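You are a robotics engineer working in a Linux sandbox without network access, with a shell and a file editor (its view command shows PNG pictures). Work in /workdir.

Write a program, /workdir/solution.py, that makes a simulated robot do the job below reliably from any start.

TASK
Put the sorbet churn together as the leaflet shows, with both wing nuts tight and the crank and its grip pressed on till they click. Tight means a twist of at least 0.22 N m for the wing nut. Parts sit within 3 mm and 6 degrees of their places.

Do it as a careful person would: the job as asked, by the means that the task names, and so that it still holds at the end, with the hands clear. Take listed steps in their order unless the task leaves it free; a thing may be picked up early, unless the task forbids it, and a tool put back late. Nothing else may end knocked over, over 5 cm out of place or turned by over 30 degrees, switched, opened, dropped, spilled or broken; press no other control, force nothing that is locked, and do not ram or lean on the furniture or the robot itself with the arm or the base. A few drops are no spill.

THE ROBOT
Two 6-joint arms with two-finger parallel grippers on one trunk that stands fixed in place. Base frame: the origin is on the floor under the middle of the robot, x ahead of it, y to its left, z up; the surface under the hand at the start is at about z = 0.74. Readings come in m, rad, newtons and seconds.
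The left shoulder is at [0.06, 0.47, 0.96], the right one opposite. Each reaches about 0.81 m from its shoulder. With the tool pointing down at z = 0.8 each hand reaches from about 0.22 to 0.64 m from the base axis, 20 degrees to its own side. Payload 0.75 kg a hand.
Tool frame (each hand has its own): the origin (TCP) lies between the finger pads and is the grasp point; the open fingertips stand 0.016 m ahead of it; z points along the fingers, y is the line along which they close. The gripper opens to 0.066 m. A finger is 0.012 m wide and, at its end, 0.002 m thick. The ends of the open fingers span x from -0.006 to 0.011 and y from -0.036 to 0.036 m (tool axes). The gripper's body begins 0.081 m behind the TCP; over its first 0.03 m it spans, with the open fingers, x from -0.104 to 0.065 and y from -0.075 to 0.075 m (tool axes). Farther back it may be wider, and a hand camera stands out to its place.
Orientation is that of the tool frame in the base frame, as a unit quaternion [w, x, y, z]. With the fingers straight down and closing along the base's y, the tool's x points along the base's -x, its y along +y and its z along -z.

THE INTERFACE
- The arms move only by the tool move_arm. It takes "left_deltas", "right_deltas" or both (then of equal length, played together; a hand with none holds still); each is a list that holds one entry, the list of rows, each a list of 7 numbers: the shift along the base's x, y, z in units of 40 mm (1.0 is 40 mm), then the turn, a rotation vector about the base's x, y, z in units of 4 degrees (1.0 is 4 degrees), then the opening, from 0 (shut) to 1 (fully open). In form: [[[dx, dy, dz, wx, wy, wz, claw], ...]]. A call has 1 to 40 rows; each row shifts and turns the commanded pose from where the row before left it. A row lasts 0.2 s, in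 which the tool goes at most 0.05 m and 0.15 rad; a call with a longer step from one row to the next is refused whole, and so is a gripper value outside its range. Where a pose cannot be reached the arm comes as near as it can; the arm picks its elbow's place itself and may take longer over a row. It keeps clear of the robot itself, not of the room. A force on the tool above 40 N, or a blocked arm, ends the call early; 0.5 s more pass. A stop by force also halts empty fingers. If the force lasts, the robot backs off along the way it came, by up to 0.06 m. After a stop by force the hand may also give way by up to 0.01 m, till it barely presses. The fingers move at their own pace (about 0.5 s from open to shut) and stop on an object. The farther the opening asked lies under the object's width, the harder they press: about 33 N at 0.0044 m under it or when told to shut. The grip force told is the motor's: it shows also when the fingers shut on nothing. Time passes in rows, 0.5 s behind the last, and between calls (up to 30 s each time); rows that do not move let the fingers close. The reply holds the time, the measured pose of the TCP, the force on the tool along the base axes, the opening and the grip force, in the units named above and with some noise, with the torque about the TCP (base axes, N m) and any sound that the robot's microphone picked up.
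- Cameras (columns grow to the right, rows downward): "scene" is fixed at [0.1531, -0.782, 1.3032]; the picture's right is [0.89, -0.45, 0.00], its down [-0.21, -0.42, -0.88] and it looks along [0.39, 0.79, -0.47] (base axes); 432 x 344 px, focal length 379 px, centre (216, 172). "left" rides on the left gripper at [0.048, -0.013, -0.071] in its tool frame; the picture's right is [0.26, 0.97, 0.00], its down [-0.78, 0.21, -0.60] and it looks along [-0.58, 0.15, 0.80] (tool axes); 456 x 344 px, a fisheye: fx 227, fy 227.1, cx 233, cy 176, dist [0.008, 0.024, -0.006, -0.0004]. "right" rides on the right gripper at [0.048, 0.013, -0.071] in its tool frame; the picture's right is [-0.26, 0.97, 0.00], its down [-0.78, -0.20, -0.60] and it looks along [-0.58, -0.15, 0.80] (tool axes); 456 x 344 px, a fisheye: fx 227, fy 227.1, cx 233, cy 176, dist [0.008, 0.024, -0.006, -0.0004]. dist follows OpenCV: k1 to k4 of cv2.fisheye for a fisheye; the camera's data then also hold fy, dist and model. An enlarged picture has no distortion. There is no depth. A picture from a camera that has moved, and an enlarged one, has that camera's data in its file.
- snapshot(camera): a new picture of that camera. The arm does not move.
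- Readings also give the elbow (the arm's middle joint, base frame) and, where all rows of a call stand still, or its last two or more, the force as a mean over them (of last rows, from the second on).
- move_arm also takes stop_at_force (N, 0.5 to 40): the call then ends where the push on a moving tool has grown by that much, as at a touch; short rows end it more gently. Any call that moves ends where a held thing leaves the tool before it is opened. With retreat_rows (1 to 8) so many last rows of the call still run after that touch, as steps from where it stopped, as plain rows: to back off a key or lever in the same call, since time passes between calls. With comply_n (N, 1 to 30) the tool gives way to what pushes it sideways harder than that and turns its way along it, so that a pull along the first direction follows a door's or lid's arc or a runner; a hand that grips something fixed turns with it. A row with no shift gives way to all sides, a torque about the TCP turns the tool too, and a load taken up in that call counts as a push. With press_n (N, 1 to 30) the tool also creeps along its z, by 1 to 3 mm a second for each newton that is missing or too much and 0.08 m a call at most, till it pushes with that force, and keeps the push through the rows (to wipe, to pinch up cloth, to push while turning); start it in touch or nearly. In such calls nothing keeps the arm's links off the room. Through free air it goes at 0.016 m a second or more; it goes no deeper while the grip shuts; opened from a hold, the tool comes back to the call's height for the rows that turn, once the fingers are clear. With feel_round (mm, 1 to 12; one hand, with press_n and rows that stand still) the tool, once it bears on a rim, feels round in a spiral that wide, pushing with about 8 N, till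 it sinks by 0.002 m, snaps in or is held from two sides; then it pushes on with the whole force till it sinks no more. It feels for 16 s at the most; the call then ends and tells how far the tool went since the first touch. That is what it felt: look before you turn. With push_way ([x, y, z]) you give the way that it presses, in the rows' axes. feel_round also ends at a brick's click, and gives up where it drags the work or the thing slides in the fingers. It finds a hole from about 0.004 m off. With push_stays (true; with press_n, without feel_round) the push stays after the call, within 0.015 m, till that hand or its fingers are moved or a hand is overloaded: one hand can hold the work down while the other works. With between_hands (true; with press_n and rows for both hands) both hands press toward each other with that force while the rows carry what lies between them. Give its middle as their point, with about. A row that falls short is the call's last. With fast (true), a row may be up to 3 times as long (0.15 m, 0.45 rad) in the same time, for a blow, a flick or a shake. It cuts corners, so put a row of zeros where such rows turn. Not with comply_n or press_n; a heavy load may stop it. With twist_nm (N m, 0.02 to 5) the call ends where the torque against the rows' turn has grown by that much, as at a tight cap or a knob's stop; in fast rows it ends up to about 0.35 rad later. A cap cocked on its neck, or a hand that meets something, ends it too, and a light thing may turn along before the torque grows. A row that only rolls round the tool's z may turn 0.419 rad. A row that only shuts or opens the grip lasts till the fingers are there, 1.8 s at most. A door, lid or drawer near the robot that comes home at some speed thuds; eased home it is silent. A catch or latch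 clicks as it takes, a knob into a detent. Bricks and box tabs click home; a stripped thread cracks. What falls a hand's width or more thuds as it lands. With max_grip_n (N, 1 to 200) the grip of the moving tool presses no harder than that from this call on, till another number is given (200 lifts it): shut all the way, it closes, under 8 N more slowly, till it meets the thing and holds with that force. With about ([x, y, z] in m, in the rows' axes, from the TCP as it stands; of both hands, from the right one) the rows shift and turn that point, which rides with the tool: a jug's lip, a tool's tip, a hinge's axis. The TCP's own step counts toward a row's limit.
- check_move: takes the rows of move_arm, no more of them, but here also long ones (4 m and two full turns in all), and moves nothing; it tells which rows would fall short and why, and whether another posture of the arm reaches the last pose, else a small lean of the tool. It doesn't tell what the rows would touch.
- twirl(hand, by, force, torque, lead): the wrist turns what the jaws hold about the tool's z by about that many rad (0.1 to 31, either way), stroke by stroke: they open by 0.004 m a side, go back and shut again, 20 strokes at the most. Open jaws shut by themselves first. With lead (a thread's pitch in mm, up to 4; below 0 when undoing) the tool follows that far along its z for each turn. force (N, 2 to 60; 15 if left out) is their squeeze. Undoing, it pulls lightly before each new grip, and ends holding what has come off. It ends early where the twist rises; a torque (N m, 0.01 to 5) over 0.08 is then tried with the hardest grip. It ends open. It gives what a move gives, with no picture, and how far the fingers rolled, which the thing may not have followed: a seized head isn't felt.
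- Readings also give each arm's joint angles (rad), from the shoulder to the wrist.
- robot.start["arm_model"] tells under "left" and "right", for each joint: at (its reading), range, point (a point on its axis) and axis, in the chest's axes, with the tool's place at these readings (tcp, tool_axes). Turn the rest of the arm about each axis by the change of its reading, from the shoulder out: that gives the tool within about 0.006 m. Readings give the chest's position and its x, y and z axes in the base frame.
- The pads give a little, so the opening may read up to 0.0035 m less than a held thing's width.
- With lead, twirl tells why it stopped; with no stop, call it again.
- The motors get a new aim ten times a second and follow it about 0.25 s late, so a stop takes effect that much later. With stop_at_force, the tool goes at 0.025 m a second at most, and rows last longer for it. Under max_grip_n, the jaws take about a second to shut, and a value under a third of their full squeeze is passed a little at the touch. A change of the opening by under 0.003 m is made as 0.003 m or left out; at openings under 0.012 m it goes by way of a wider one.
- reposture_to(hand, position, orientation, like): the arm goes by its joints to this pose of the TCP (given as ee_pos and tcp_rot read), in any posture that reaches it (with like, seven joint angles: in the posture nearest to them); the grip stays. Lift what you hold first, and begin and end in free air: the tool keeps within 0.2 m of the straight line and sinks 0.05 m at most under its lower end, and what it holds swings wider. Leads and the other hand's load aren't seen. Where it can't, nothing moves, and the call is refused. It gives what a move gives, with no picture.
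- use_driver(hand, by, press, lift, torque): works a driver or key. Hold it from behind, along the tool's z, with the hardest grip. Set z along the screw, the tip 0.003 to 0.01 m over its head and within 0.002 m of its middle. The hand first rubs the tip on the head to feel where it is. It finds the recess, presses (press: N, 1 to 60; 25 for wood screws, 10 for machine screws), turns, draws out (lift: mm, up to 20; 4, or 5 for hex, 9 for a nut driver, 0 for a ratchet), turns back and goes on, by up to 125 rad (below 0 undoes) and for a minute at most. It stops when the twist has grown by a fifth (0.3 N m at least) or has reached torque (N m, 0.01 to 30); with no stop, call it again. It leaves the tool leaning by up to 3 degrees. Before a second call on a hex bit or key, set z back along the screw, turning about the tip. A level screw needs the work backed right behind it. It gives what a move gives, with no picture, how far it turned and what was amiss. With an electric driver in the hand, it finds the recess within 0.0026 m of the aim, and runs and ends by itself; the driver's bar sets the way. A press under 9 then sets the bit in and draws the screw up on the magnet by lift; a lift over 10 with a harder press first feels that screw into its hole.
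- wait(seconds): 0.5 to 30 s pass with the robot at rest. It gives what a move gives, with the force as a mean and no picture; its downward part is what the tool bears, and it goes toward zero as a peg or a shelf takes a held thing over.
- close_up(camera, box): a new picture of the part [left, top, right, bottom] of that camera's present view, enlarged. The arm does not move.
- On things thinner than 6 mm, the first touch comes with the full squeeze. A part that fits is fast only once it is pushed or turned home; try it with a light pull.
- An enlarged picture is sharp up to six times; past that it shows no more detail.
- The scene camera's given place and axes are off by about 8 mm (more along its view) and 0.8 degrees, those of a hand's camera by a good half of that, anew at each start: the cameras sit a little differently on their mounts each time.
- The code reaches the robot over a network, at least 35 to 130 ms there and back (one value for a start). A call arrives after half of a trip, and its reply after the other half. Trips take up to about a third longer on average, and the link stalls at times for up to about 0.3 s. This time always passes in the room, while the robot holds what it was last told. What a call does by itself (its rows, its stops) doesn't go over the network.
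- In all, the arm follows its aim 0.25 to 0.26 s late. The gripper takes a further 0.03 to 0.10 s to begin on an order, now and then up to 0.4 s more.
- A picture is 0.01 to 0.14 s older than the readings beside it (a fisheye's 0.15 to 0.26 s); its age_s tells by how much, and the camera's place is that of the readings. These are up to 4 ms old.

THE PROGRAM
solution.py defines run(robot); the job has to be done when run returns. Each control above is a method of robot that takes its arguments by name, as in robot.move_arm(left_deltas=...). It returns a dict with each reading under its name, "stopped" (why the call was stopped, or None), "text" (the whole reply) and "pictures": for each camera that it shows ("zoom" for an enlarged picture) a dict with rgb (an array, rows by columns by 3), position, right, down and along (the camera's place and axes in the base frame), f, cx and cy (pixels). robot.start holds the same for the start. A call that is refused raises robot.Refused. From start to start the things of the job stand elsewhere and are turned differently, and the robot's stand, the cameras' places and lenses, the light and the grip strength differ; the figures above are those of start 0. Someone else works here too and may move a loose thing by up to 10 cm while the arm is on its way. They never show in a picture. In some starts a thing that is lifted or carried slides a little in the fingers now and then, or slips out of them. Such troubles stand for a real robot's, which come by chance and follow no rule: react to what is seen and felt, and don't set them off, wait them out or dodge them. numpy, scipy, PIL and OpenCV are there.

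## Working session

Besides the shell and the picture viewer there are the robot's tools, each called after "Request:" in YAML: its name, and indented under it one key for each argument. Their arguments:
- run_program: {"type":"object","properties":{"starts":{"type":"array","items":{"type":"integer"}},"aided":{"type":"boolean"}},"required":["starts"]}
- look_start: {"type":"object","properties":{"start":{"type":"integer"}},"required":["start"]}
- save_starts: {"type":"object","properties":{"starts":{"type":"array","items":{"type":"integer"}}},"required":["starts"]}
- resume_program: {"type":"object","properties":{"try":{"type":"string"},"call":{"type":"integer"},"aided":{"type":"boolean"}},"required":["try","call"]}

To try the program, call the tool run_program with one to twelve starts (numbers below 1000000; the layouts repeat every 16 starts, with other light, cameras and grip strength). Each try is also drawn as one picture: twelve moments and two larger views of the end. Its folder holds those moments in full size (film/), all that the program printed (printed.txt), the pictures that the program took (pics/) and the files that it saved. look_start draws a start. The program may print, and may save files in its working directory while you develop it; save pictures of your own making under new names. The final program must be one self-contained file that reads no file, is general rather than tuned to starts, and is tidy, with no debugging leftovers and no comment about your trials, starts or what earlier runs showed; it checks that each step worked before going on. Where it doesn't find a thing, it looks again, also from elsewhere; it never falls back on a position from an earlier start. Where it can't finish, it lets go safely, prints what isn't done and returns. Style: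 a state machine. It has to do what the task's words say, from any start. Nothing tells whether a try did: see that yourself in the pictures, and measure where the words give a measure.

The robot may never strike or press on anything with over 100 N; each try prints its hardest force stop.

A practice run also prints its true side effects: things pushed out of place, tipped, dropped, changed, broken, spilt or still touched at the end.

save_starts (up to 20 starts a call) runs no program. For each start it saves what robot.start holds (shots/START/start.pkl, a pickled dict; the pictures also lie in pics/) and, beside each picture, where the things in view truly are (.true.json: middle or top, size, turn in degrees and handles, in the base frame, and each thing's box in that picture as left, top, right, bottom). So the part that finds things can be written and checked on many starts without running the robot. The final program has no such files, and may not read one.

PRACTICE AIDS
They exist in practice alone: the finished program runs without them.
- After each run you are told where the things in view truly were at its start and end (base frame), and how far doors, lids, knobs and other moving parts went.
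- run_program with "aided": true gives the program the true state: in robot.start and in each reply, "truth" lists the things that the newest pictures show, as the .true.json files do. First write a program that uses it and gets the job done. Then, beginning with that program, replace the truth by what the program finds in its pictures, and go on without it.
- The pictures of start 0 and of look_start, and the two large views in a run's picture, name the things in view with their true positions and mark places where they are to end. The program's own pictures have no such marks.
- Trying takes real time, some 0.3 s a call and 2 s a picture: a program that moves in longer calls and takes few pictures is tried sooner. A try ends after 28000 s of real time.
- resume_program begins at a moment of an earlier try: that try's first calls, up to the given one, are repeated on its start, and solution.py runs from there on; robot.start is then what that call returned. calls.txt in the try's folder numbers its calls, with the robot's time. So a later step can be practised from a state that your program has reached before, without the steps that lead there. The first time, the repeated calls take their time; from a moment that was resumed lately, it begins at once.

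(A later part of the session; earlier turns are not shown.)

```bash
cd /workdir && wc -l src/*.py && cat src/a_geometry.py src/b_shapes.py
```

```text
   147 src/a_geometry.py
   279 src/b_shapes.py
   310 src/c_vision.py
   191 src/d_arm.py
   212 src/e_plan.py
   248 src/f_bench.py
   244 src/g_hands.py
   379 src/h_churn.py
   166 src/i_job.py
  2176 total
"""Puts the sorbet churn together.

The hand cameras first calibrate the arms on the tub and find the parts. The tub is drawn to where the right hand
can stand upright over both studs. Then each part is picked up, measured in the fingers, lined up by sight, set in
its place and checked. `Job` at the end of the file is the state machine; lengths are metres unless marked mm.
"""
import collections
import itertools

import cv2
import numpy as np
from scipy.linalg import block_diag
from scipy.optimize import least_squares
from scipy.spatial import ConvexHull
from scipy.spatial.transform import Rotation

cv2.setNumThreads(1)
MM, DEG = 1e-3, np.pi / 180
TABLE = .74
UP = np.array([0., 0., 1.])
HANDS = ('right', 'left')


class Trouble(Exception):
    """A step that did not work as it should."""


# ---------------------------------------------------------------------------------------------------- geometry

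def norm(v):
    return np.linalg.norm(v, axis=-1)


def unit(v):
    return v / (norm(v)[..., None] + 1e-12)


def wrap(angle, period=2 * np.pi):
    return (angle + period / 2) % period - period / 2


def both(size):
    return -size, size


def frame(R=np.eye(3), p=(0, 0, 0)):
    R, p = np.asarray(R, float), np.asarray(p, float)
    M = np.zeros(np.broadcast_shapes(R.shape[:-2], p.shape[:-1]) + (4, 4))
    M[..., :3, :3], M[..., :3, 3], M[..., 3, 3] = R, p, 1
    return M


def shift(x=0., y=0., z=0.):
    return frame(p=np.stack(np.broadcast_arrays(x, y, z), -1))


def turn(axis, angle):
    """Frames turned about the x, y or z axis."""
    i, j = {'x': (1, 2), 'y': (2, 0), 'z': (0, 1)}[axis]
    M = np.tile(np.eye(4), np.shape(angle) + (1, 1))
    M[..., i, i] = M[..., j, j] = np.cos(angle)
    M[..., j, i], M[..., i, j] = np.sin(angle), -np.sin(angle)
    return M


def inv(M):
    R = np.swapaxes(M[..., :3, :3], -1, -2)
    return frame(R, -(R @ M[..., :3, 3:])[..., 0])


def move(M, points):
    """The points carried by each of the frames."""
    points = np.asarray(points, float)
    offset = M[..., :3, 3] if points.ndim == 1 else M[..., None, :3, 3]
    return points @ np.swapaxes(M[..., :3, :3], -1, -2) + offset


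def nudged(M, step):
    """M shifted by step[:3] and turned about its own origin by step[3:], both in the outer frame's axes."""
    return frame(Rotation.from_rotvec(step[3:]).as_matrix() @ M[:3, :3], M[:3, 3] + step[:3])


def offset(A, B):
    """The step that nudges A into B."""
    R, way = B[..., :3, :3] @ np.swapaxes(A[..., :3, :3], -1, -2), B[..., :3, 3] - A[..., :3, 3]
    return np.concatenate([way, Rotation.from_matrix(R.reshape(-1, 3, 3)).as_rotvec().reshape(way.shape)], -1)


def raised(M, height):
    return shift(z=height) @ M


def backed(tool, length):
    return tool @ shift(z=-length)


def flat(M):
    """The pose that stands upright on the table under M."""
    return shift(*M[:2, 3], TABLE) @ turn('z', heading(M[:, 0]))


def heading(v):
    return np.arctan2(v[..., 1], v[..., 0])


def slant(v):
    """The angle between a direction and straight up."""
    return np.arccos(np.clip(unit(v)[..., 2], -1, 1))


# -------------------------------------------------------------------------------------------------- kinematics

SHOULDER = {'left': np.array([.06, .47, .96]), 'right': np.array([.06, -.47, .96])}
SIDE = {'left': -1, 'right': 1}
ELBOW, FOREARM, WRIST = (.05955, .3), .3, .1998
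Q_LOW = np.array([-2.9, -1.7, .55, -2.4, .08, -2.95])
Q_HIGH = np.array([2.9, 1.21, 2.95, 2.4, 2.05, 2.95])
DOWN = turn('y', np.pi)


def links(hand, q):
    """The frames of the upper arm, the forearm and the tool for joint angles q."""
    q, s = np.moveaxis(q, -1, 0), SIDE[hand]
    upper = frame(p=SHOULDER[hand]) @ turn('z', s * q[0]) @ turn('y', q[1])
    fore = upper @ shift(ELBOW[0], 0, ELBOW[1]) @ turn('y', q[2])
    wrist = fore @ shift(z=FOREARM) @ turn('z', s * q[3]) @ turn('y', q[4])
    return upper, fore, wrist @ turn('z', s * q[5]) @ shift(z=WRIST)


def forward(hand, q):
    return links(hand, q)[2]


def inverse(hand, M):
    """Joint angles for tool poses; a pose out of reach gives a stretched elbow, which `within` rejects."""
    w = M[..., :3, 3] - WRIST * M[..., :3, 2] - SHOULDER[hand]
    upper, bend = np.hypot(*ELBOW), np.arctan2(*ELBOW)
    e = np.arccos(np.clip((norm(w) ** 2 - upper ** 2 - FOREARM ** 2) / (2 * upper * FOREARM), -1, 1))
    lift = slant(w) - np.arctan2(FOREARM * np.sin(e), upper + FOREARM * np.cos(e))
    W = turn('y', -lift - e) @ turn('z', -heading(w)) @ M
    s = SIDE[hand]
    return np.stack([s * heading(w), lift - bend, e + bend, s * heading(W[..., 2]), slant(W[..., :3, 2]),
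                     s * np.arctan2(W[..., 2, 1], -W[..., 2, 0])], -1)


def within(q, spare=0.):
    return np.all((q > Q_LOW + spare) & (q < Q_HIGH - spare), -1)


# ------------------------------------------------------------------------------------------------------ shapes

COLOURS = ('blue', 'green', 'red', 'yellow', 'wood', 'pale', 'metal', 'dark')
SHARP = np.zeros((2, 3))


class Convex:
    """A convex piece: half-spaces, cut by a round wall about the z of its frame if it has a radius."""

    def __init__(self, planes, radius=None, pose=np.eye(4)):
        self.planes, self.radius, self.pose = np.array(planes, float), radius, pose
        self.lines, self.circles = [], []

    def moved(self, M):
        piece = Convex(self.planes, self.radius, M @ self.pose)
        piece.lines, piece.circles = self.lines, self.circles
        return piece

    def span(self, eye, points, grow, widen):
        """Where the rays from eye to the points enter and leave the piece, as fractions of their length."""
        R, p = self.pose[:3, :3], self.pose[:3, 3]
        o, d = (eye - p) @ R, (points - eye) @ R
        rate = d @ self.planes[:, :3].T
        rate[rate == 0] = 1e-12
        t = (grow - self.planes[:, 3] - o @ self.planes[:, :3].T) / rate
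        a, b = np.where(rate < 0, t, -9.).max(1), np.where(rate > 0, t, 9.).min(1)
        if self.radius:
            o, d = o[..., :2], d[:, :2] + 1e-9
            A, B = (d * d).sum(1), (d * o).sum(1)
            disc = B * B - A * ((o * o).sum(-1) - (self.radius + widen) ** 2)
            root = np.sqrt(np.maximum(disc, 0))
            a, b = np.maximum(a, (-B - root) / A), np.where(disc > 0, np.minimum(b, (root - B) / A), -9.)
        return a, b


def hull(corners, pose=np.eye(4)):
    """The convex piece with these corners (mm). A blunt edge carries its faces' normals: it shows only in outline."""
    corners = np.array(corners, float) * MM
    faces = ConvexHull(corners)
    piece = Convex(np.unique(faces.equations.round(7), axis=0), None, pose)
    for i, triangle in enumerate(faces.simplices):
        for k, j in enumerate(faces.neighbors[i]):
            normals = faces.equations[[i, j], :3]
            if i < j and normals[0] @ normals[1] < .999:
                piece.lines.append((*corners[np.delete(triangle, k)], normals * (normals[0] @ normals[1] > .64)))
    return piece


def box(xs, ys, zs, pose=np.eye(4)):
    return hull(list(itertools.product(xs, ys, zs)), pose)


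def rod(radius, bottom, top, x=0., rims=(True, True)):
    """An upright cylinder (mm); rims tells which of its two rims show as edges."""
    piece = Convex([(0, 0, -1, bottom * MM), (0, 0, 1, -top * MM)], radius * MM, shift(x * MM))
    piece.circles = [z * MM for z, shows in zip((bottom, top), rims) if shows]
    return piece


def bore(radius, bottom, top, x=0.):
    """A hole of which only the upper rim shows."""
    return rod(radius, bottom, top, x, (False, True))


def ring(radius, z, angles):
    return [(radius * np.cos(a * DEG), radius * np.sin(a * DEG), z) for a in angles]


class Shape:
    """Solids, each (colour, body, holes...), with points along their edges."""

    def __init__(self, solids, step=MM):
        self.solids, self.walls, runs, faces = solids, [], [], []

        def spread(length):
            n = max(2, int(length / step))
            return (np.arange(n) + .5) / n

        for colour, body, *holes in solids:
            for piece in (body, *holes):
                own = [(a + np.outer(.04 + .92 * spread(norm(b - a)), b - a), unit(b - a), normals)
                       for a, b, normals in piece.lines]
                for z in piece.circles:
                    a = 2 * np.pi * spread(2 * np.pi * piece.radius)
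                    own.append((np.c_[piece.radius * np.cos(a), piece.radius * np.sin(a), z + 0 * a],
                                np.c_[-np.sin(a), np.cos(a), 0 * a], SHARP))
                for p, d, normals in own:
                    faces += [normals @ piece.pose[:3, :3].T] * len(p)
                    runs.append((move(piece.pose, p), np.broadcast_to(d, p.shape) @ piece.pose[:3, :3].T,
                                 np.full(len(p), COLOURS.index(colour)), np.full(len(p), len(runs))))
            if body.radius:
                bottom, top = body.planes[0, 3], -body.planes[1, 3]
                self.walls.append((body, bottom + (top - bottom) * spread(top - bottom), COLOURS.index(colour)))
        self.fixed = [np.concatenate(column) for column in zip(*runs)]
        self.points, self.faces = self.fixed[0], np.array(faces)
        self.middle = (self.points.min(0) + self.points.max(0)) / 2
        self.radius = norm(self.points - self.middle).max() + 2 * MM

    def edges(self, eye):
        """Edge points, directions, colours and edge numbers as seen from eye, with the outlines of round walls."""
        shown = (self.faces * (eye - self.points)[:, None]).sum(-1).prod(-1) <= 0
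        runs = [[column[shown] for column in self.fixed]]
        for body, z, colour in self.walls:
            o = move(inv(body.pose), eye)
            half = np.arccos(min(1., body.radius / (norm(o[:2]) + 1e-9)))
            for a in heading(o) + np.array(both(half)) if half > .2 else ():
                points = move(body.pose @ turn('z', a), np.c_[body.radius + 0 * z, 0 * z, z])
                runs.append((points, np.tile(body.pose[:3, 2], (len(z), 1)), np.full(len(z), colour),
                             np.full(len(z), self.fixed[3][-1] + len(runs))))
        return [np.concatenate(column) for column in zip(*runs)]

    def strike(self, eye, points, grow=-.15 * MM):
        """How far along each ray from eye to a point the shape begins (1: it does not), and its colour there."""
        first, colours = np.ones(len(points)), np.full(len(points), -1)
        eye = np.broadcast_to(eye, points.shape)
        d = points - eye
        t = np.clip((d * (self.middle - eye)).sum(1) / (d * d).sum(1), 0, 1)
        near = np.flatnonzero(norm(eye + t[:, None] * d - self.middle) < self.radius + max(grow, 0))
        eye, points = eye[near], points[near]
        for colour, body, *holes in self.solids if len(near) else ():
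            a, b = body.span(eye, points, grow, grow)
            a = np.maximum(a, 0)
            for hole in holes:
                into, out = hole.span(eye, points, abs(grow) + 1e-6, 1e-6 - grow)
                a = np.where((into <= a) & (out > a), out, a)
            hit = (a < b) & (a < first[near])
            first[near[hit]], colours[near[hit]] = a[hit], COLOURS.index(colour)
        return first, colours

    def hides(self, pose, eye, points, grow=-.15 * MM):
        """Which of the points the shape hides from the eye when it stands at pose."""
        back = inv(pose)
        return self.strike(move(back, eye), move(back, points), grow)[0] < 1

    def from_above(self, pose, step):
        """The points where upright rays on a grid meet the shape, and its colours there."""
        points = move(pose, self.points)
        low, high = points.min(0) - MM, points.max(0) + MM
        x, y = np.meshgrid(*[np.arange(low[k] + .6 * step, high[k], step) for k in range(2)])
        top, bottom = (np.c_[x.ravel(), y.ravel(), np.full(x.size, z)] for z in (high[2], low[2]))
        t, colours = self.strike(move(inv(pose), top), move(inv(pose), bottom), 0)
        return (top + t[:, None] * (bottom - top))[t < 1], colours[t < 1]


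def tub_shape():
    inside = rod(85.5, 18, 140, rims=(False, False))
    return Shape([('wood', rod(96.3, 0, 140), bore(85.5, 18, 140)),
                  ('wood', rod(97.4, 18.5, 36), inside), ('wood', rod(97.4, 105, 122), inside)]
                 + [('green', box((k * 97.6, k * 125.1), both(12.8), (100, 170))) for k in both(1)]
                 + [('metal', bore(3.7, 170, 198, k * STUD / MM)) for k in both(1)]
                 + [('wood', box((54.5, 85.5), both(2.9), (18, 120), turn('z', k * np.pi / 2))) for k in range(4)], 2 * MM)


def pack_shape():
    facets = np.linspace(-36.1, 36.1, 9)
    body = hull([p for z in (0, 114.5) for p in ring(81.9, z, facets) + ring(55.3, z, both(36.1))], shift(-CAP))
    body.lines = [(a, b, normals) for a, b, normals in body.lines if min(a[0], b[0]) > .05 or a[1] * b[1] > 0]
    hollow = rod(55.3, 0, 114.5, -CAP / MM, (False, False))
    for z in (0, 114.5):
        arc = np.array(ring(55.3, z, facets)) * MM
        body.lines += [(a, b, SHARP) for a, b in zip(arc, arc[1:])]
    return Shape([('blue', body, hollow), ('pale', rod(10.1, 114.5, 148.2))])


def nut_shape():
    wing = ((6.8, 3.8), (20.5, 9), (20.5, 22), (6.8, 17.3))
    return Shape([('metal', rod(10, 0, 16.2), bore(4.2, 0, 16.2))]
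                 + [('metal', hull([(k * x, y, z) for y in both(2.7) for x, z in wing])) for k in both(1)])


def grip_shape():
    levels = [ring(r, z, np.arange(22.5, 360, 45)) for r, z in ((12.2, 0), (12.2, 28), (14.5, 41), (13.4, 50), (6.8, 55))]
    stem, head = hull(sum(levels[:2], [])), hull(sum(levels[1:], []))
    for piece in (stem, head):
        piece.lines = [line for line in piece.lines if not np.allclose((line[0][2], line[1][2]), 28 * MM)]
    return Shape([('wood', stem, rod(4.2, 0, 28, rims=(True, False))), ('wood', head)])


def dasher_shape():
    return Shape([('metal', rod(4.5, 0, 8)), ('metal', rod(6.85, 8, 181)), ('metal', box(both(4.2), both(4.2), (181, 197.5)))]
                 + [('pale', box((k * 29.5, k * 39.5), both(6), (12.5, 106))) for k in both(1)]
                 + [('pale', box(both(29.5), both(3.5), (z - 5.7, z + 5.7))) for z in (21, 60, 99)])


STUD, CAP, PIN, NECK = .112, .068, .072, .168
SHAPES = {
    'tub': tub_shape(), 'pack': pack_shape(), 'nut': nut_shape(), 'grip': grip_shape(), 'dasher': dasher_shape(),
    'can': Shape([('metal', rod(45, 0, 128), bore(42.2, 4, 128)), ('metal', bore(9.2, 4, 14), bore(6, 4, 14))]),
    'lid': Shape([('metal', rod(41, 0, 8, rims=(True, False)), rod(7.4, 0, 30, rims=(True, False))),
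                  ('metal', rod(47, 8, 12), rod(7.4, 0, 30, rims=(False, False))),
                  ('metal', rod(15, 12, 30), bore(7.4, 0, 30))]),
    'bridge': Shape([('green', box(both(128), both(18), (0, 12)), rod(11, 0, 12),
                      *[rod(4.5, 0, 12, k * STUD / MM) for k in both(1)])]
                    + [('green', box((k * 34.5, k * 77.5), both(2.8), (12, 17.5))) for k in both(1)]),
    'bush': Shape([('yellow', rod(10, 0, 10, rims=(True, False)), rod(7.3, 0, 22, rims=(True, False))),
                   ('yellow', rod(16, 10, 22), bore(7.3, 0, 22))]),
    'crank': Shape([('red', box(both(12.8), both(12.8), (0, 16.5)), box(both(5), both(5), (0, 16.5))),
                    ('red', box((12.8, 81.5), both(7.8), (0, 8.3))), ('metal', rod(3.85, 8.3, 35, PIN / MM))]),
}


def finger_shape():
    tip, neck, base, root = ([(x, y, z) for x in xs for y in ys] for xs, ys, z in (
        ((-5.2, 6), (1, 3.2), 17), ((-20, 21), (6.5, 22), -38), ((-28, 33), (8, 25), -53), ((-24, 26), (8, 25), -80)))
    return Shape([('dark', hull(tip + neck)), ('dark', hull(neck + base + root))], 7 * MM)


FINGER, OPEN = finger_shape(), .066
BODY = Shape([('dark', box(both(22), both(75), (-105, -78))), ('dark', box((38, 65), both(24), (-90, -64))),
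              ('dark', box((-104, 40), both(32), (-235, -84)))], 20 * MM)


def fingers(tool, gap):
    """The two fingers of a tool as (shape, pose)."""
    return [(FINGER, tool @ np.diag([1., k, 1, 1]) @ shift(y=gap / 2)) for k in both(1)]


# ------------------------------------------------------------------------------------------------------- parts

def lying(shape, down):
    """The pose of a shape that rests, over the origin, on the face of its hull that is nearest to facing down."""
    normals = ConvexHull(shape.points).equations[:, :3]
    normal = normals[(normals @ unit(np.array(down, float))).argmax()]
    pose = frame(Rotation.align_vectors([-UP], [normal])[0].as_matrix())
    points = move(pose, shape.points)
    return shift(*-(points.min(0) + points.max(0))[:2] / 2, -points[:, 2].min()) @ pose


def pinches(point, width, azimuths, leans, reach=6):
    """Grasps as (tool in the part's frame, width) that close level on a point (mm), from above or leaning.

    The point lies `reach` mm ahead of the TCP. At azimuth 0 the fingers close along the part's y.
    """
    return [(frame(p=np.array(point) * MM) @ turn('z', a * DEG) @ turn('y', -lean * DEG) @ DOWN @ shift(z=-reach * MM),
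             width * MM) for a in azimuths for lean in leans]


class Kind:
    """What parts of one sort share: shape, turns about z that leave it alike, ways to rest and grasps.

    Rough grasps serve only to move it over the table. A part that swings is left to hang upright in the fingers.
    """

    def __init__(self, name, symmetry, usual, other, grasps, rough=(), swings=False):
        self.name, self.shape, self.swings = name, SHAPES[name], swings
        self.alike = turn('z', np.arange(symmetry) * 2 * np.pi / symmetry)
        self.rests = [lying(self.shape, down) for down in usual + other]
        self.usual = self.rests[:len(usual)]
        self.grasps, self.widths = (np.array(column) for column in zip(*grasps, *rough))
        self.fitting = np.arange(len(self.grasps)) < len(grasps)

    def yaws(self, rest):
        """The turns on the table under which a resting part looks different."""
        period = 360 / len(self.alike) if abs(rest[2, 2]) > .99 else 360
        return np.arange(0, period, min(15, .3 / self.shape.radius) if period > 15 else 15) * DEG


FOOT, HEAD, LEANS = (0, 0, -1), (0, 0, 1), range(-35, 51, 5)
KINDS = {kind.name: kind for kind in (
    Kind('tub', 2, [FOOT], [], [(turn('z', a * DEG) @ grasp, width) for a in (-55, -40, -25, -11, 11, 25, 40, 55)
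                                for grasp, width in pinches((0, 91, 130), 11, (0, 180), range(-30, 51, 10), 8)]),
    Kind('can', 24, [FOOT], [(1, 0, 0), HEAD], pinches((0, 43.6, 116), 3, (0, 180), LEANS)),
    Kind('pack', 1, [FOOT], [(1, 0, 0), (-1, 0, 0)], pinches((0, 0, 138), 20.5, range(0, 360, 15), range(-40, 51, 10), 11)),
    Kind('dasher', 2, [(0, 1, 0)], [], pinches((0, 0, NECK / MM), 13, (90,), range(-130, 131, 5), 13.5), swings=True),
    Kind('lid', 24, [FOOT], [HEAD], pinches((0, 0, 22), 30, (0,), LEANS, 9)),
    Kind('bridge', 2, [FOOT], [HEAD, (0, 1, 0)],
         [g for x in (0, -12) for g in pinches((x, 0, 7), 36, (0,), LEANS[:-2], 12)]),
    Kind('bush', 24, [FOOT], [HEAD, (1, 0, -.5)], pinches((0, 0, 17), 32, (0,), LEANS, 12)),
    Kind('nut', 2, [FOOT], [(.4, 1, -.1), HEAD], pinches((0, 0, 11), 20, (0,), (0,), 10),
         pinches((0, 0, 10), 20, (0, -20, 20), LEANS, 10) + pinches((0, 0, 15), 41, (90,), LEANS, 10)),
    Kind('crank', 1, [FOOT, (0, 1, 0), (0, -1, 0)], [HEAD], pinches((0, 0, 8), 26, (0, 180), LEANS, 11),
         pinches((PIN / MM, 0, 25), 8, (90, 270), range(-135, 136, 5), 10)
         + [(shift(z=8.2 * MM) @ turn('x', a * np.pi / 2) @ turn('z', b) @ grasp, width) for a in both(1) for b in (0, np.pi)
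            for grasp, width in pinches((0, 0, 0), 16.5, (0,), LEANS, 9)]),
    Kind('grip', 8, [(1, 0, -.05)], [FOOT], pinches((0, 0, 24), 22.5, (0,), range(-90, 91, 5), 9),
         [(shift(z=27.5 * MM) @ turn('x', np.pi / 2) @ turn('z', a) @ grasp, width) for a in (0, np.pi)
          for grasp, width in pinches((0, 0, 0), 55, (0,), range(-20, 25, 5), 11)]))}
```

```bash
cd /workdir && cat src/c_vision.py
```

```text
# ---------------------------------------------------------------------------------------------------- pictures

TABLE_TINT = np.array([.88, 1.02, 1.1])


def remap(image, uv):
    return cv2.remap(image, uv.astype(np.float32), None, cv2.INTER_LINEAR, borderMode=cv2.BORDER_REPLICATE)


def camera_pose(data):
    return frame(Rotation.from_matrix(np.transpose([data['right'], data['down'], data['along']])).as_matrix(), data['position'])


def white_balance(data):
    """The gains that give the table, which fills most of the view ahead, its usual tint."""
    picture = Picture(data, 1)
    picture.pose = camera_pose(data)
    uv = picture.project(np.array(list(itertools.product(np.arange(.36, .7, .01), np.arange(-.42, .42, .01), [TABLE]))))
    colours = remap(picture.rgb, uv[picture.inside(uv)][None])[0].astype(float)
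    colours = colours[(colours.max(1) > 70) & (colours.max(1) < 250)]
    tints, tint = colours / colours.mean(1, keepdims=True), TABLE_TINT
    for spread in (.3, .1, .1, .1):
        tint = np.median(np.r_[[tint], tints[norm(tints - tint) < spread]], 0)
    return TABLE_TINT / tint


class Picture:
    """One picture of a hand camera: its pose, that pose's covariance (slack) and the fingers in its view."""

    def __init__(self, data, gain):
        self.rgb = np.clip(data['rgb'] * gain, 0, 255).astype(np.uint8)
        self.f, self.lens = data['f'], data.get('dist')
        self.centre = np.array([data['cx'], data['cy']]) - .5
        self.size = np.array(self.rgb.shape[1::-1])
        self.smooth = cv2.GaussianBlur(np.sqrt(self.rgb.astype(np.float32) * 255 + 400), (0, 0), .8)
        h, s, v = np.moveaxis(cv2.cvtColor(cv2.GaussianBlur(self.rgb, (0, 0), .7), cv2.COLOR_RGB2HSV), 2, 0)
        self.colours = np.array([(h > 94) & (h < 116) & (s > 100) & (v > 40), (h > 50) & (h < 90) & (s > 75) & (v > 20),
                                 ((h < 6) | (h > 170)) & (s > 90) & (v > 40), (h > 19) & (h < 40) & (s > 40) & (v > 50),
                                 (h > 5) & (h < 21) & (s > 60) & (v > 25), (s < 50) & (v > 130), s < 90, v < 85])
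        self.pose, self.fingers, self.slack = np.eye(4), [], 1e-12 * np.eye(6)

    @property
    def eye(self):
        return self.pose[:3, 3]

    def anchor(self, pose, fit):
        """Corrects the camera's pose by the fit of a thing that is known to stand at pose."""
        change = pose @ inv(fit.pose)
        self.pose, self.fingers = change @ self.pose, [(shape, change @ finger) for shape, finger in self.fingers]
        self.slack = carried(fit.covariance, self.eye - pose[:3, 3])

    def project(self, points):
        c = (points - self.eye) @ self.pose[:3, :3]
        if self.lens is None:
            return self.centre + self.f * c[..., :2] / np.maximum(c[..., 2:], 1e-4)
        angle = slant(c)
        angle = angle * np.polyval(np.r_[self.lens[::-1], 1], np.minimum(angle ** 2, 3))
        return self.centre + self.f * unit(c[..., :2]) * angle[..., None]

    def inside(self, uv, margin=3):
        shown = np.all((uv > margin) & (uv < self.size - 1 - margin), -1)
        return shown if self.lens is None else shown & (norm(uv - self.centre) < 1.03 * self.f)

    def shows(self, points, others=()):
        """Which points lie in the picture, hidden neither by the fingers nor by other things."""
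        shown = self.inside(self.project(points))
        for things, grow in ((self.fingers, 1.2 * MM), (others, .3 * MM)):
            for shape, pose in things:
                shown[shown] = ~shape.hides(pose, self.eye, points[shown], grow)
        return shown

    def outline(self, shape, pose, others=(), most=500):
        """The shape's visible edge points: places, pixels, normals in the picture, colours and edge numbers."""
        eye = move(inv(pose), self.eye)
        own, direction, colour, edge = shape.edges(eye)
        points = move(pose, own)
        uv = self.project(points)
        along = (self.project(points + 1e-4 * direction @ pose[:3, :3].T) - uv) * 1e4
        k = np.flatnonzero(self.inside(uv) & (norm(along) * norm(points - self.eye) > .2 * self.f))
        cell = (uv[k] // 4).astype(int)
        k = np.sort(k[np.unique((edge[k] * 1000 + cell[:, 0]) * 1000 + cell[:, 1], return_index=True)[1]])
        k = k[shape.strike(eye, own[k])[0] == 1]
        k = k[::1 + len(k) // most]
        k = k[self.shows(points[k], others)]
        return points[k], uv[k], unit(along[k])[:, ::-1] * (1, -1), colour[k], edge[k]

    def peaks(self, uv, normal, colour, reach):
        """Offsets and strengths of the picture's best edges along each normal, next to the right colour."""
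        steps = np.arange(-reach - 3, reach + 4)
        line = uv[:, None] + steps[:, None] * normal[:, None]
        sides = [remap(self.smooth, line + k * normal[:, None, ::-1] * (1, -1)) for k in (-1.5, 0, 1.5)]
        mean = sum(sides) / 3
        rise = norm(mean[:, 3:-1] - mean[:, 1:-3]) / 2
        before, here, after = rise[:, :-2], rise[:, 1:-1], rise[:, 2:]
        across = norm(sides[2] - sides[0])[:, 3:-3] / 3
        clean = np.maximum(here - 1.5 * across - .7, 0) * ((here > before) & (here >= after))
        at = np.clip(line.round().astype(int), 0, self.size - 1)
        match = self.colours[colour[:, None], at[..., 1], at[..., 0]]
        strength = clean / (clean + 5) * (.1 + .9 * (match[:, :-6] | match[:, 3:-3] | match[:, 6:]))
        where = steps[3:-3] + np.clip(.5 * (before - after) / np.minimum(before - 2 * here + after, -1e-6), -1, 1)
        best = np.argsort(-strength, 1)[:, :6]
        return np.take_along_axis(where, best, 1), np.take_along_axis(strength, best, 1)


def carried(covariance, way):
    """The covariance of a pose, told at a point that lies `way` from where it was told."""
    A = np.eye(6)
    A[:3, 3:] = np.cross(np.eye(3), way).T
    return A @ covariance @ A.T


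def doubt(pose, spread, about=None):
    """The covariance of a pose that may be off by spread (three mm, three degrees) in the axes of a frame."""
    about = frame(p=pose[:3, 3]) if about is None else about
    A = np.kron(np.eye(2), about[:3, :3]) * np.multiply(spread, [MM] * 3 + [DEG] * 3)
    return carried(A @ A.T, pose[:3, 3] - about[:3, 3])


class Fit:
    """A shape's pose drawn onto the edges of pictures, from a guess with a covariance and from coarse to fine.

    Each picture may see the shape a little apart from that pose, as far as its slack allows.
    """

    def __init__(self, shape, guess, covariance, pictures, others=(), coarse=3 * MM, fine=.25 * MM):
        self.pose, self.quality, self.count = guess, 0., 0
        prior = np.linalg.inv(block_diag(covariance, *[carried(p.slack, guess[:3, 3] - p.eye) for p in pictures]))
        apart, information = np.zeros((len(pictures), 6)), 0
        shares = np.c_[np.ones(len(pictures)), np.eye(len(pictures))]
        for blur in np.geomspace(coarse, fine, 2 + int(np.log2(coarse / fine))):
            rows = [(np.kron(shares[k], J), *rest) for k, picture in enumerate(pictures)
                    for J, *rest in self.rows(picture, shape, nudged(self.pose, apart[k]), others, blur)]
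            if not rows:
                self.quality = 0.
                break
            J, where, strength, sigma, noise = (np.concatenate(column) for column in zip(*rows))
            step, back = np.zeros(len(prior)), prior @ np.r_[offset(self.pose, guess), -apart.ravel()]
            for _ in range(5):
                near = strength * np.exp(-.5 * ((where - (J @ step)[:, None]) / sigma[:, None]) ** 2)
                total = near.sum(1) + 1e-12
                trust = total / (total + .3)
                weighted = J.T * trust / noise
                information = weighted @ J
                step = np.linalg.solve(information + prior, weighted @ ((near * where).sum(1) / total) + back)
            self.pose, self.quality, self.count = nudged(self.pose, step[:6]), trust.mean(), len(trust)
            apart += step[6:].reshape(-1, 6)
        self.covariance = np.linalg.inv(information + prior)[:6, :6]

    @staticmethod
    def rows(picture, shape, pose, others, blur):
        points, uv, normal, colour, edge = picture.outline(shape, pose, others)
        if len(points) < 8:
            return []
        scale = picture.f / norm(points - picture.eye)
        sigma = np.clip(blur * scale, .9, 30)
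        slope = np.array([((picture.project(points + 1e-5 * e) - uv) * normal).sum(1) * 1e5 for e in np.eye(3)]).T
        noise = sigma ** 2 + np.minimum(np.bincount(edge)[edge], 30) * ((.12 * MM * scale) ** 2 + .02)
        return [(np.c_[slope, np.cross(points - pose[:3, 3], slope)],
                 *picture.peaks(uv, normal, colour, int(2.5 * np.median(sigma)) + 2), sigma, noise)]


# ------------------------------------------------------------------------------------------------------ search

class Chart:
    """Pictures laid out as top views of a piece of the table at any height, to slide templates over."""
    STEP, LEVEL, COARSE = 2 * MM, 6 * MM, 4

    def __init__(self, pictures, low, high):
        self.pictures, self.layers, self.looks = pictures, {}, {}
        self.low = np.array(low, float)
        self.cells = np.ceil((high - self.low) / self.STEP / self.COARSE).astype(int) * self.COARSE
        axes = [self.low[k] + self.STEP * (np.arange(0, self.cells[k], self.COARSE) + (self.COARSE - 1) / 2) for k in range(2)]
        self.grid = np.stack(np.meshgrid(*axes, [TABLE], indexing='ij'), -1).reshape(len(axes[0]), -1, 3)

    def views(self, level):
        """Each picture with the pixels of the cells at a level, and how much it counts there."""
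        points = self.grid + UP * level * self.LEVEL
        if level not in self.looks:
            self.looks[level] = [p.shows(points.reshape(-1, 3)).reshape(points.shape[:2]) for p in self.pictures]
        for picture, shown in zip(self.pictures, self.looks[level]):
            if shown.any():
                steep = np.maximum(unit(picture.eye - points)[..., 2], 0) ** 2
                weight = cv2.erode(np.float32(shown * steep), np.ones((2, 2)))
                yield picture, *(cv2.resize(np.float32(a), self.cells[::-1]) for a in (picture.project(points), weight))

    def layer(self, level, channel):
        """The pictures' mean at a level: of a colour, or of the edges (channels -1, -2: their doubled angle)."""
        if (level, channel) not in self.layers:
            channels = (channel,) if channel >= 0 else (-1, -2)
            total, weights = np.zeros((len(channels), *self.cells), np.float32), np.full(self.cells, .05, np.float32)
            for picture, uv, weight in self.views(level):
                if channel >= 0:
                    total += weight * remap(np.float32(picture.colours[channel]), uv)
                else:
                    view = cv2.GaussianBlur(remap(picture.smooth, uv), (0, 0), .6)
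                    gx, gy = (cv2.Sobel(view, -1, k, 1 - k) / 8 for k in range(2))
                    xx, yy, xy = (cv2.transform(a * b, np.ones((1, 3))) for a, b in ((gx, gx), (gy, gy), (gx, gy)))
                    total += np.array([xx - yy, 2 * xy]) * weight / (xx + yy + 40)
                weights += weight
            for c, values in zip(channels, total / weights):
                self.layers[level, c] = values
        return self.layers[level, channel]

    def template(self, shape, rest):
        """Points of a resting shape that show from above: level edges with their normals, and colours."""
        eye = move(inv(rest), UP * 9)
        own, direction, _, _ = shape.edges(eye)
        points, direction = move(rest, own), direction @ rest[:3, :3].T
        k = np.flatnonzero((shape.strike(eye, own)[0] == 1) & (abs(direction[:, 2]) < .5))
        k = k[np.argsort(-points[k, 2].round(3), kind='stable')]
        angle = heading(direction) + np.pi / 2
        cells = np.c_[points[k, :2] // (1.2 * self.STEP), np.round(2 * angle[k] / np.pi) % 2]
        k = np.sort(k[np.unique(cells, axis=0, return_index=True)[1]])
        k = k[::1 + len(k) // 90]
        tops, colours = shape.from_above(rest, shape.radius / 14)
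        bright = np.flatnonzero(colours < COLOURS.index('metal'))
        bright = bright[::1 + len(bright) // 40]
        return points[k], angle[k], tops[bright], colours[bright]

    def match(self, cells, yaw, edges, normals, tops, colours):
        """How well a template, turned by yaw, fits at each of the cells (flat indices)."""
        def under(points):
            steps = (move(turn('z', yaw), points) / (self.STEP, self.STEP, self.LEVEL)).round().astype(int)
            return [(level, cells + (i * self.cells[1] + j)) for i, j, level in steps]

        score = sum(np.float32(w) * self.layer(level, channel).take(at, mode='clip')
                    for (level, at), a in zip(under(edges), 2 * (normals + yaw))
                    for channel, w in ((-1, np.cos(a)), (-2, np.sin(a)))) / len(edges)
        if len(tops):
            shares = (self.layer(level, c).take(at, mode='clip') for (level, at), c in zip(under(tops), colours))
            score = (score + .2) * (.2 + .8 * sum(shares) / len(tops))
        return score

    def places(self):
        return self.low + self.STEP * np.moveaxis(np.indices(self.cells), 0, -1)

    def find(self, shape, rest, yaws, count, allowed=True):
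        """The best places of a resting shape, as (score, pose)."""
        template = self.template(shape, rest)
        sparse = [column[::1 + len(column) // n] for column, n in zip(template, (14, 14, 8, 8))]
        lattice = np.flatnonzero((np.indices(self.cells) % 2 == 0).all(0) & allowed)
        around = (np.arange(-1, 2)[:, None] * self.cells[1] + np.arange(-1, 2)).ravel()
        best, turned, found = np.full(self.cells, -9, np.float32), np.zeros(self.cells, np.float32), []
        for yaw in yaws if len(lattice) else ():
            likely = lattice[np.argsort(-self.match(lattice, yaw, *sparse))[:600]]
            cells = np.unique(likely[:, None] + around).clip(0, best.size - 1)
            score = self.match(cells, yaw, *template)
            better = score > best.flat[cells]
            best.flat[cells[better]], turned.flat[cells[better]] = score[better], yaw
        while len(found) < count and best.max() > 0:
            cell = np.unravel_index(best.argmax(), best.shape)
            found.append((best[cell], shift(*self.low + self.STEP * np.array(cell), TABLE) @ turn('z', turned[cell]) @ rest))
            cv2.circle(best, (int(cell[1]), int(cell[0])), int(min(.6 * shape.radius, .025) / self.STEP), -9, -1)
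        return found

    def front(self, nearest):
        """Where the table begins: the last long straight edge before the nearest thing that stands on it."""
        x, y = np.moveaxis(self.places(), -1, 0)
        strength = self.layer(0, -1)[:, abs(y[0]) < .45].mean(1) * (x[:, 0] < nearest) * (x[:, 0] > nearest - .09)
        edges = x[strength > max(.15, .7 * strength.max()), 0]
        return edges.max() if len(edges) else nearest

    def bare(self):
        """The cells where the pictures show the table itself."""
        votes = np.zeros(self.cells, np.float32)
        for picture, uv, weight in self.views(0):
            colour = cv2.blur(remap(picture.rgb, uv), (3, 3)).astype(np.float32)
            bright = colour.mean(2) + 1
            tint = colour / bright[..., None] - TABLE_TINT
            like = (norm(tint) < .11) & (tint[..., 1] - tint[..., 0] > -.065) & (bright > 60)
            votes += weight * np.where(like, 1, -.25)
        return cv2.medianBlur(np.uint8(votes > .05), 7) > 0


# ------------------------------------------------------------------------------------------------- calibration

class Calibration:
    """How an arm's joints and its camera's mount differ from what the robot tells."""
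    SPREAD = np.r_[np.array([1, 1, 1.2, 2.5, 2.5, 2.5]) * DEG, [3 * MM] * 3, [.5 * DEG] * 3]

    def __init__(self, hand, told_mount):
        self.hand, self.told_mount = hand, told_mount
        self.set(np.zeros(12))

    def set(self, errors):
        self.errors, self.mount = errors, nudged(self.told_mount, errors[6:])

    def true(self, read):
        """The true pose of the tool for a pose that is read."""
        return forward(self.hand, inverse(self.hand, read) + self.errors[:6])


def calibrate(sightings, tub):
    """Sets the arms' errors from each one's views of the tub: (read pose, tub in the camera's frame, whitening)."""
    stacked = {arm: [np.array(column) for column in zip(*views)] for arm, views in sightings.items() if views}

    def apply(x):
        for k, arm in enumerate(stacked):
            arm.set(x[3 + 12 * k:15 + 12 * k] * Calibration.SPREAD)
        return nudged(tub, np.array([x[0], x[1], 0, 0, 0, 10 * x[2]]) * MM)

    def misfit(x):
        pose = apply(x)
        return np.concatenate([(whiten @ offset(seen, inv(arm.true(read) @ arm.mount) @ pose)[..., None]).ravel()
                               for arm, (read, seen, whiten) in stacked.items()] + [x[3:]])

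    start = np.concatenate([np.zeros(3)] + [arm.errors / Calibration.SPREAD for arm in stacked])
    return apply(least_squares(misfit, start, loss='soft_l1', f_scale=2, max_nfev=12).x)
```

```bash
cd /workdir && cat src/d_arm.py
```

```text
# -------------------------------------------------------------------------------------------------------- arms

SAG = 6 * MM


class Stop(Trouble):
    """The robot has ended a move early."""


class Arm:
    """One arm with its gripper and camera. Its poses are true ones: the calibration is applied to all readings."""

    def __init__(self, robot, hand):
        self.robot, self.hand, self.claw, self.spread, self.at_rest = robot, hand, 1., OPEN, False
        self.note(robot.start)
        self.aim, self.lead, self.slop, self.load = self.read, np.zeros(6), np.ones(6), None
        self.first_picture = robot.start['pictures'][hand]
        self.calibration = Calibration(hand, inv(self.read) @ camera_pose(self.first_picture))
        self.gain = white_balance(self.first_picture)

    def note(self, reply):
        self.read = frame(Rotation.from_quat(np.roll(reply[self.hand + '_tcp_rot'], -1)).as_matrix(),
                          reply[self.hand + '_ee_pos'])
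        self.gap, self.force = reply[self.hand + '_finger_gap'], np.array(reply[self.hand + '_wrist_force'])
        return reply

    @property
    def q(self):
        return inverse(self.hand, self.read) + self.calibration.errors[:6]

    @property
    def tool(self):
        return self.calibration.true(self.read)

    def reading(self, q):
        """What the tool's pose reads at true joint angles."""
        return forward(self.hand, q - self.calibration.errors[:6])

    def backlash(self, q):
        """How far each joint's aim has to lead it before its friction lets it move; slop is learnt in short moves."""
        reach = ELBOW[0] * np.cos(q[1]) + ELBOW[1] * np.sin(q[1]) + FOREARM * np.sin(q[1] + q[2])
        return np.array([.15, 1.8 * max(reach, .1), .37, .14, .19, .13]) * DEG * self.slop

    def play(self, aims, **options):
        """Commands one aim after the other, a row each; returns the last reply."""
        steps = offset(np.concatenate([[self.aim], aims[:-1]]), aims) / ([.04] * 3 + [4 * DEG] * 3)
        rows = np.c_[steps, np.full(len(steps), self.claw)].round(5).tolist()
        self.aim, self.at_rest = aims[-1], False
        for k in range(0, len(rows), 40):
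            try:
                reply = self.note(self.robot.move_arm(**{self.hand + '_deltas': [rows[k:k + 40]]}, **options))
            except self.robot.Refused as refusal:
                self.aim = self.read
                raise Trouble(f'a move was refused: {refusal}')
            if reply['stopped']:
                self.aim = self.read
                break
        if self.load and not self.load.fills(self.gap):
            raise Trouble(f'the {self.load.part.name} has slipped out of the fingers')
        if reply['stopped'] and not options:
            raise Stop(f'the {self.hand} arm stopped: {reply["stopped"]}')
        return reply

    def follow(self, path, speed, **options):
        """Runs smoothly along joint angles that lie close together, at up to `speed` m a second.

        The aim leads each joint by its backlash, and keeps whatever bias it has besides.
        """
        poses = self.reading(path)
        steps = offset(poses[:-1], poses[1:])
        length = np.r_[0, np.cumsum(np.maximum(norm(steps[:, :3]), .3 * norm(steps[:, 3:])) + 1e-9)]
        rows = int(length[-1] / (.2 * speed)) + 1
        pace = np.minimum(1, np.minimum(np.arange(1, rows + 3), np.arange(rows + 2, 0, -1)) / 3) if rows > 2 else np.ones(rows)
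        done = np.cumsum(pace) / pace.sum()
        marks = np.transpose([np.interp(np.r_[0, done] * length[-1], length, column) for column in path.T])
        bias, aims = offset(self.reading(path[0] + self.lead), self.aim), []
        for before, q in zip(marks, marks[1:]):
            self.lead = np.clip(self.lead + 4 * (q - before), *both(self.backlash(q)))
            aims.append(nudged(self.reading(q + self.lead), bias))
        return self.play(np.array(aims), **options)

    def line(self, pose, speed=.08, **options):
        """Shifts the aim by the straight way from where the tool is to pose."""
        start = self.tool
        way = offset(start, pose)
        path = inverse(self.hand, np.array([nudged(start, k * way) for k in np.linspace(0, 1, 12)]))
        if not within(path[-1], -.12):
            raise Trouble(f'the {self.hand} arm does not reach')
        before = self.lead
        reply = self.follow(path, speed, **options)
        wanted, moved, play = path[-1] - path[0], self.q - path[0], self.backlash(self.q)
        if norm(way[:3]) < .012 and self.force[2] < 8 and not options:
            excess = (moved - wanted) * np.sign(wanted) * (abs(self.lead - before) > play)
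            self.slop = np.clip(self.slop * np.clip(1 - .25 * excess / play, .75, 1.1), .3, 1.3)
        lead = np.where(abs(moved) < .15 * DEG, self.lead + wanted - moved, np.sign(moved))
        self.lead = np.clip(np.where(abs(path - path[0]).max(0) > .5 * DEG, self.lead, lead), *both(self.backlash(self.q)))
        return reply

    def miss(self, pose, point=(0, 0, 0)):
        """The step from the tool's pose to `pose`, told at a point of the tool."""
        return offset(self.tool @ shift(*point), pose @ shift(*point))

    def reach(self, pose):
        """Goes straight to a pose, where nothing should be in the way."""
        self.line(pose)
        if self.force[2] > 12 and self.miss(pose)[2] < -4.5 * MM:
            raise Trouble(f'something is in the way of the {self.hand} hand')

    def settle(self, pose, point=(0, 0, 0), close=.5 * MM, tries=5):
        """Corrects till a point of the tool is close to where it lies at pose."""
        for k in range(tries):
            miss = self.miss(pose, point) / (close * (1 + .15 * k))
            if norm(miss[:2]) < 1 and abs(miss[2]) < 2.5 and norm(miss[3:]) < 18:
                break
            self.reach(pose)

    def is_free(self):
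        """Notes that nothing touches the arm, which tells where its aim lies."""
        self.aim = frame(self.aim[:3, :3], self.reading(self.q + self.lead)[:3, 3] + UP * SAG)

    def rise(self, height):
        """Goes straight up, as far as the arm can."""
        poses = raised(self.tool, np.linspace(0, height, 12))
        reached = int(np.cumprod(within(inverse(self.hand, poses[1:]), -.1)).sum())
        if reached:
            self.line(poses[reached])

    def relax(self):
        """Brings the aim back to the tool, so that the arm no longer pushes."""
        self.lead = np.zeros(6)
        self.play(frame(self.aim[:3, :3], np.linspace(self.aim[:3, 3], self.read[:3, 3] + UP * SAG, 6)))

    def press(self, force, **options):
        """Pushes straight down with that force."""
        return self.play(np.array([self.aim] * 5), press_n=force, push_way=[0, 0, -1], **options)

    def ease(self):
        """Lifts the aim after a press, till the arm no longer pushes."""
        for _ in range(8):
            if self.force[2] > 5:
                self.play(np.array([raised(self.aim, (self.force[2] + 3) * .4 * MM)] * 2))
        self.is_free()

    def roll(self, angle, step=.41, **options):
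        """Turns the wrist alone, by `step` rad a row at the most."""
        rows = int(abs(angle) / step) + 1
        return self.play(self.aim @ turn('z', np.linspace(0, angle, rows + 1)[1:]), **options)

    def spin(self, angle):
        """Rolls the free hand. If it tips in half a turn, that tells how the aim's axis really lies."""
        axis = self.read[:3, 2]
        self.roll(angle)
        if abs(abs(angle) - np.pi) < .8:
            self.aim = nudged(self.aim, np.r_[0, 0, 0, np.cross(axis, self.read[:3, 2]) / 2])

    def grip(self, gap):
        self.claw = min(gap / OPEN, 1.)
        self.play(np.array([self.aim]))

    def unload(self):
        """Notes that the held part stays where it is now, and returns it."""
        load, self.load = self.load, None
        load.part.put(self.tool @ load.pose)
        return load.part

    def look(self, points=None):
        """A picture of the whole view, or enlarged round the points."""
        if not self.at_rest:
            self.note(self.robot.wait(seconds=.5))
            self.at_rest = True
        if points is None:
            return self.posed(self.robot.snapshot(camera=self.hand)['pictures'][self.hand])
        view = self.posed(self.first_picture)
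        uv = view.project(points)
        uv = uv[view.shows(points)]
        if not len(uv) or np.ptp(uv, axis=0).max() > 210:
            return self.look()
        half = max(38, np.ptp(uv, axis=0).max() * .55 + 8)
        middle = np.clip((uv.min(0) + uv.max(0)) / 2, half, view.size - half)
        corners = [int(v) for v in np.r_[middle - half, middle + half]]
        return self.posed(self.robot.close_up(camera=self.hand, box=corners)['pictures']['zoom'])

    def posed(self, data):
        return self.repose(Picture(data, self.gain), self.read, self.gap)

    def repose(self, picture, read, gap):
        tool = self.calibration.true(read)
        picture.pose, picture.fingers, picture.taken = tool @ self.calibration.mount, fingers(tool, gap), (read, gap)
        return picture
```

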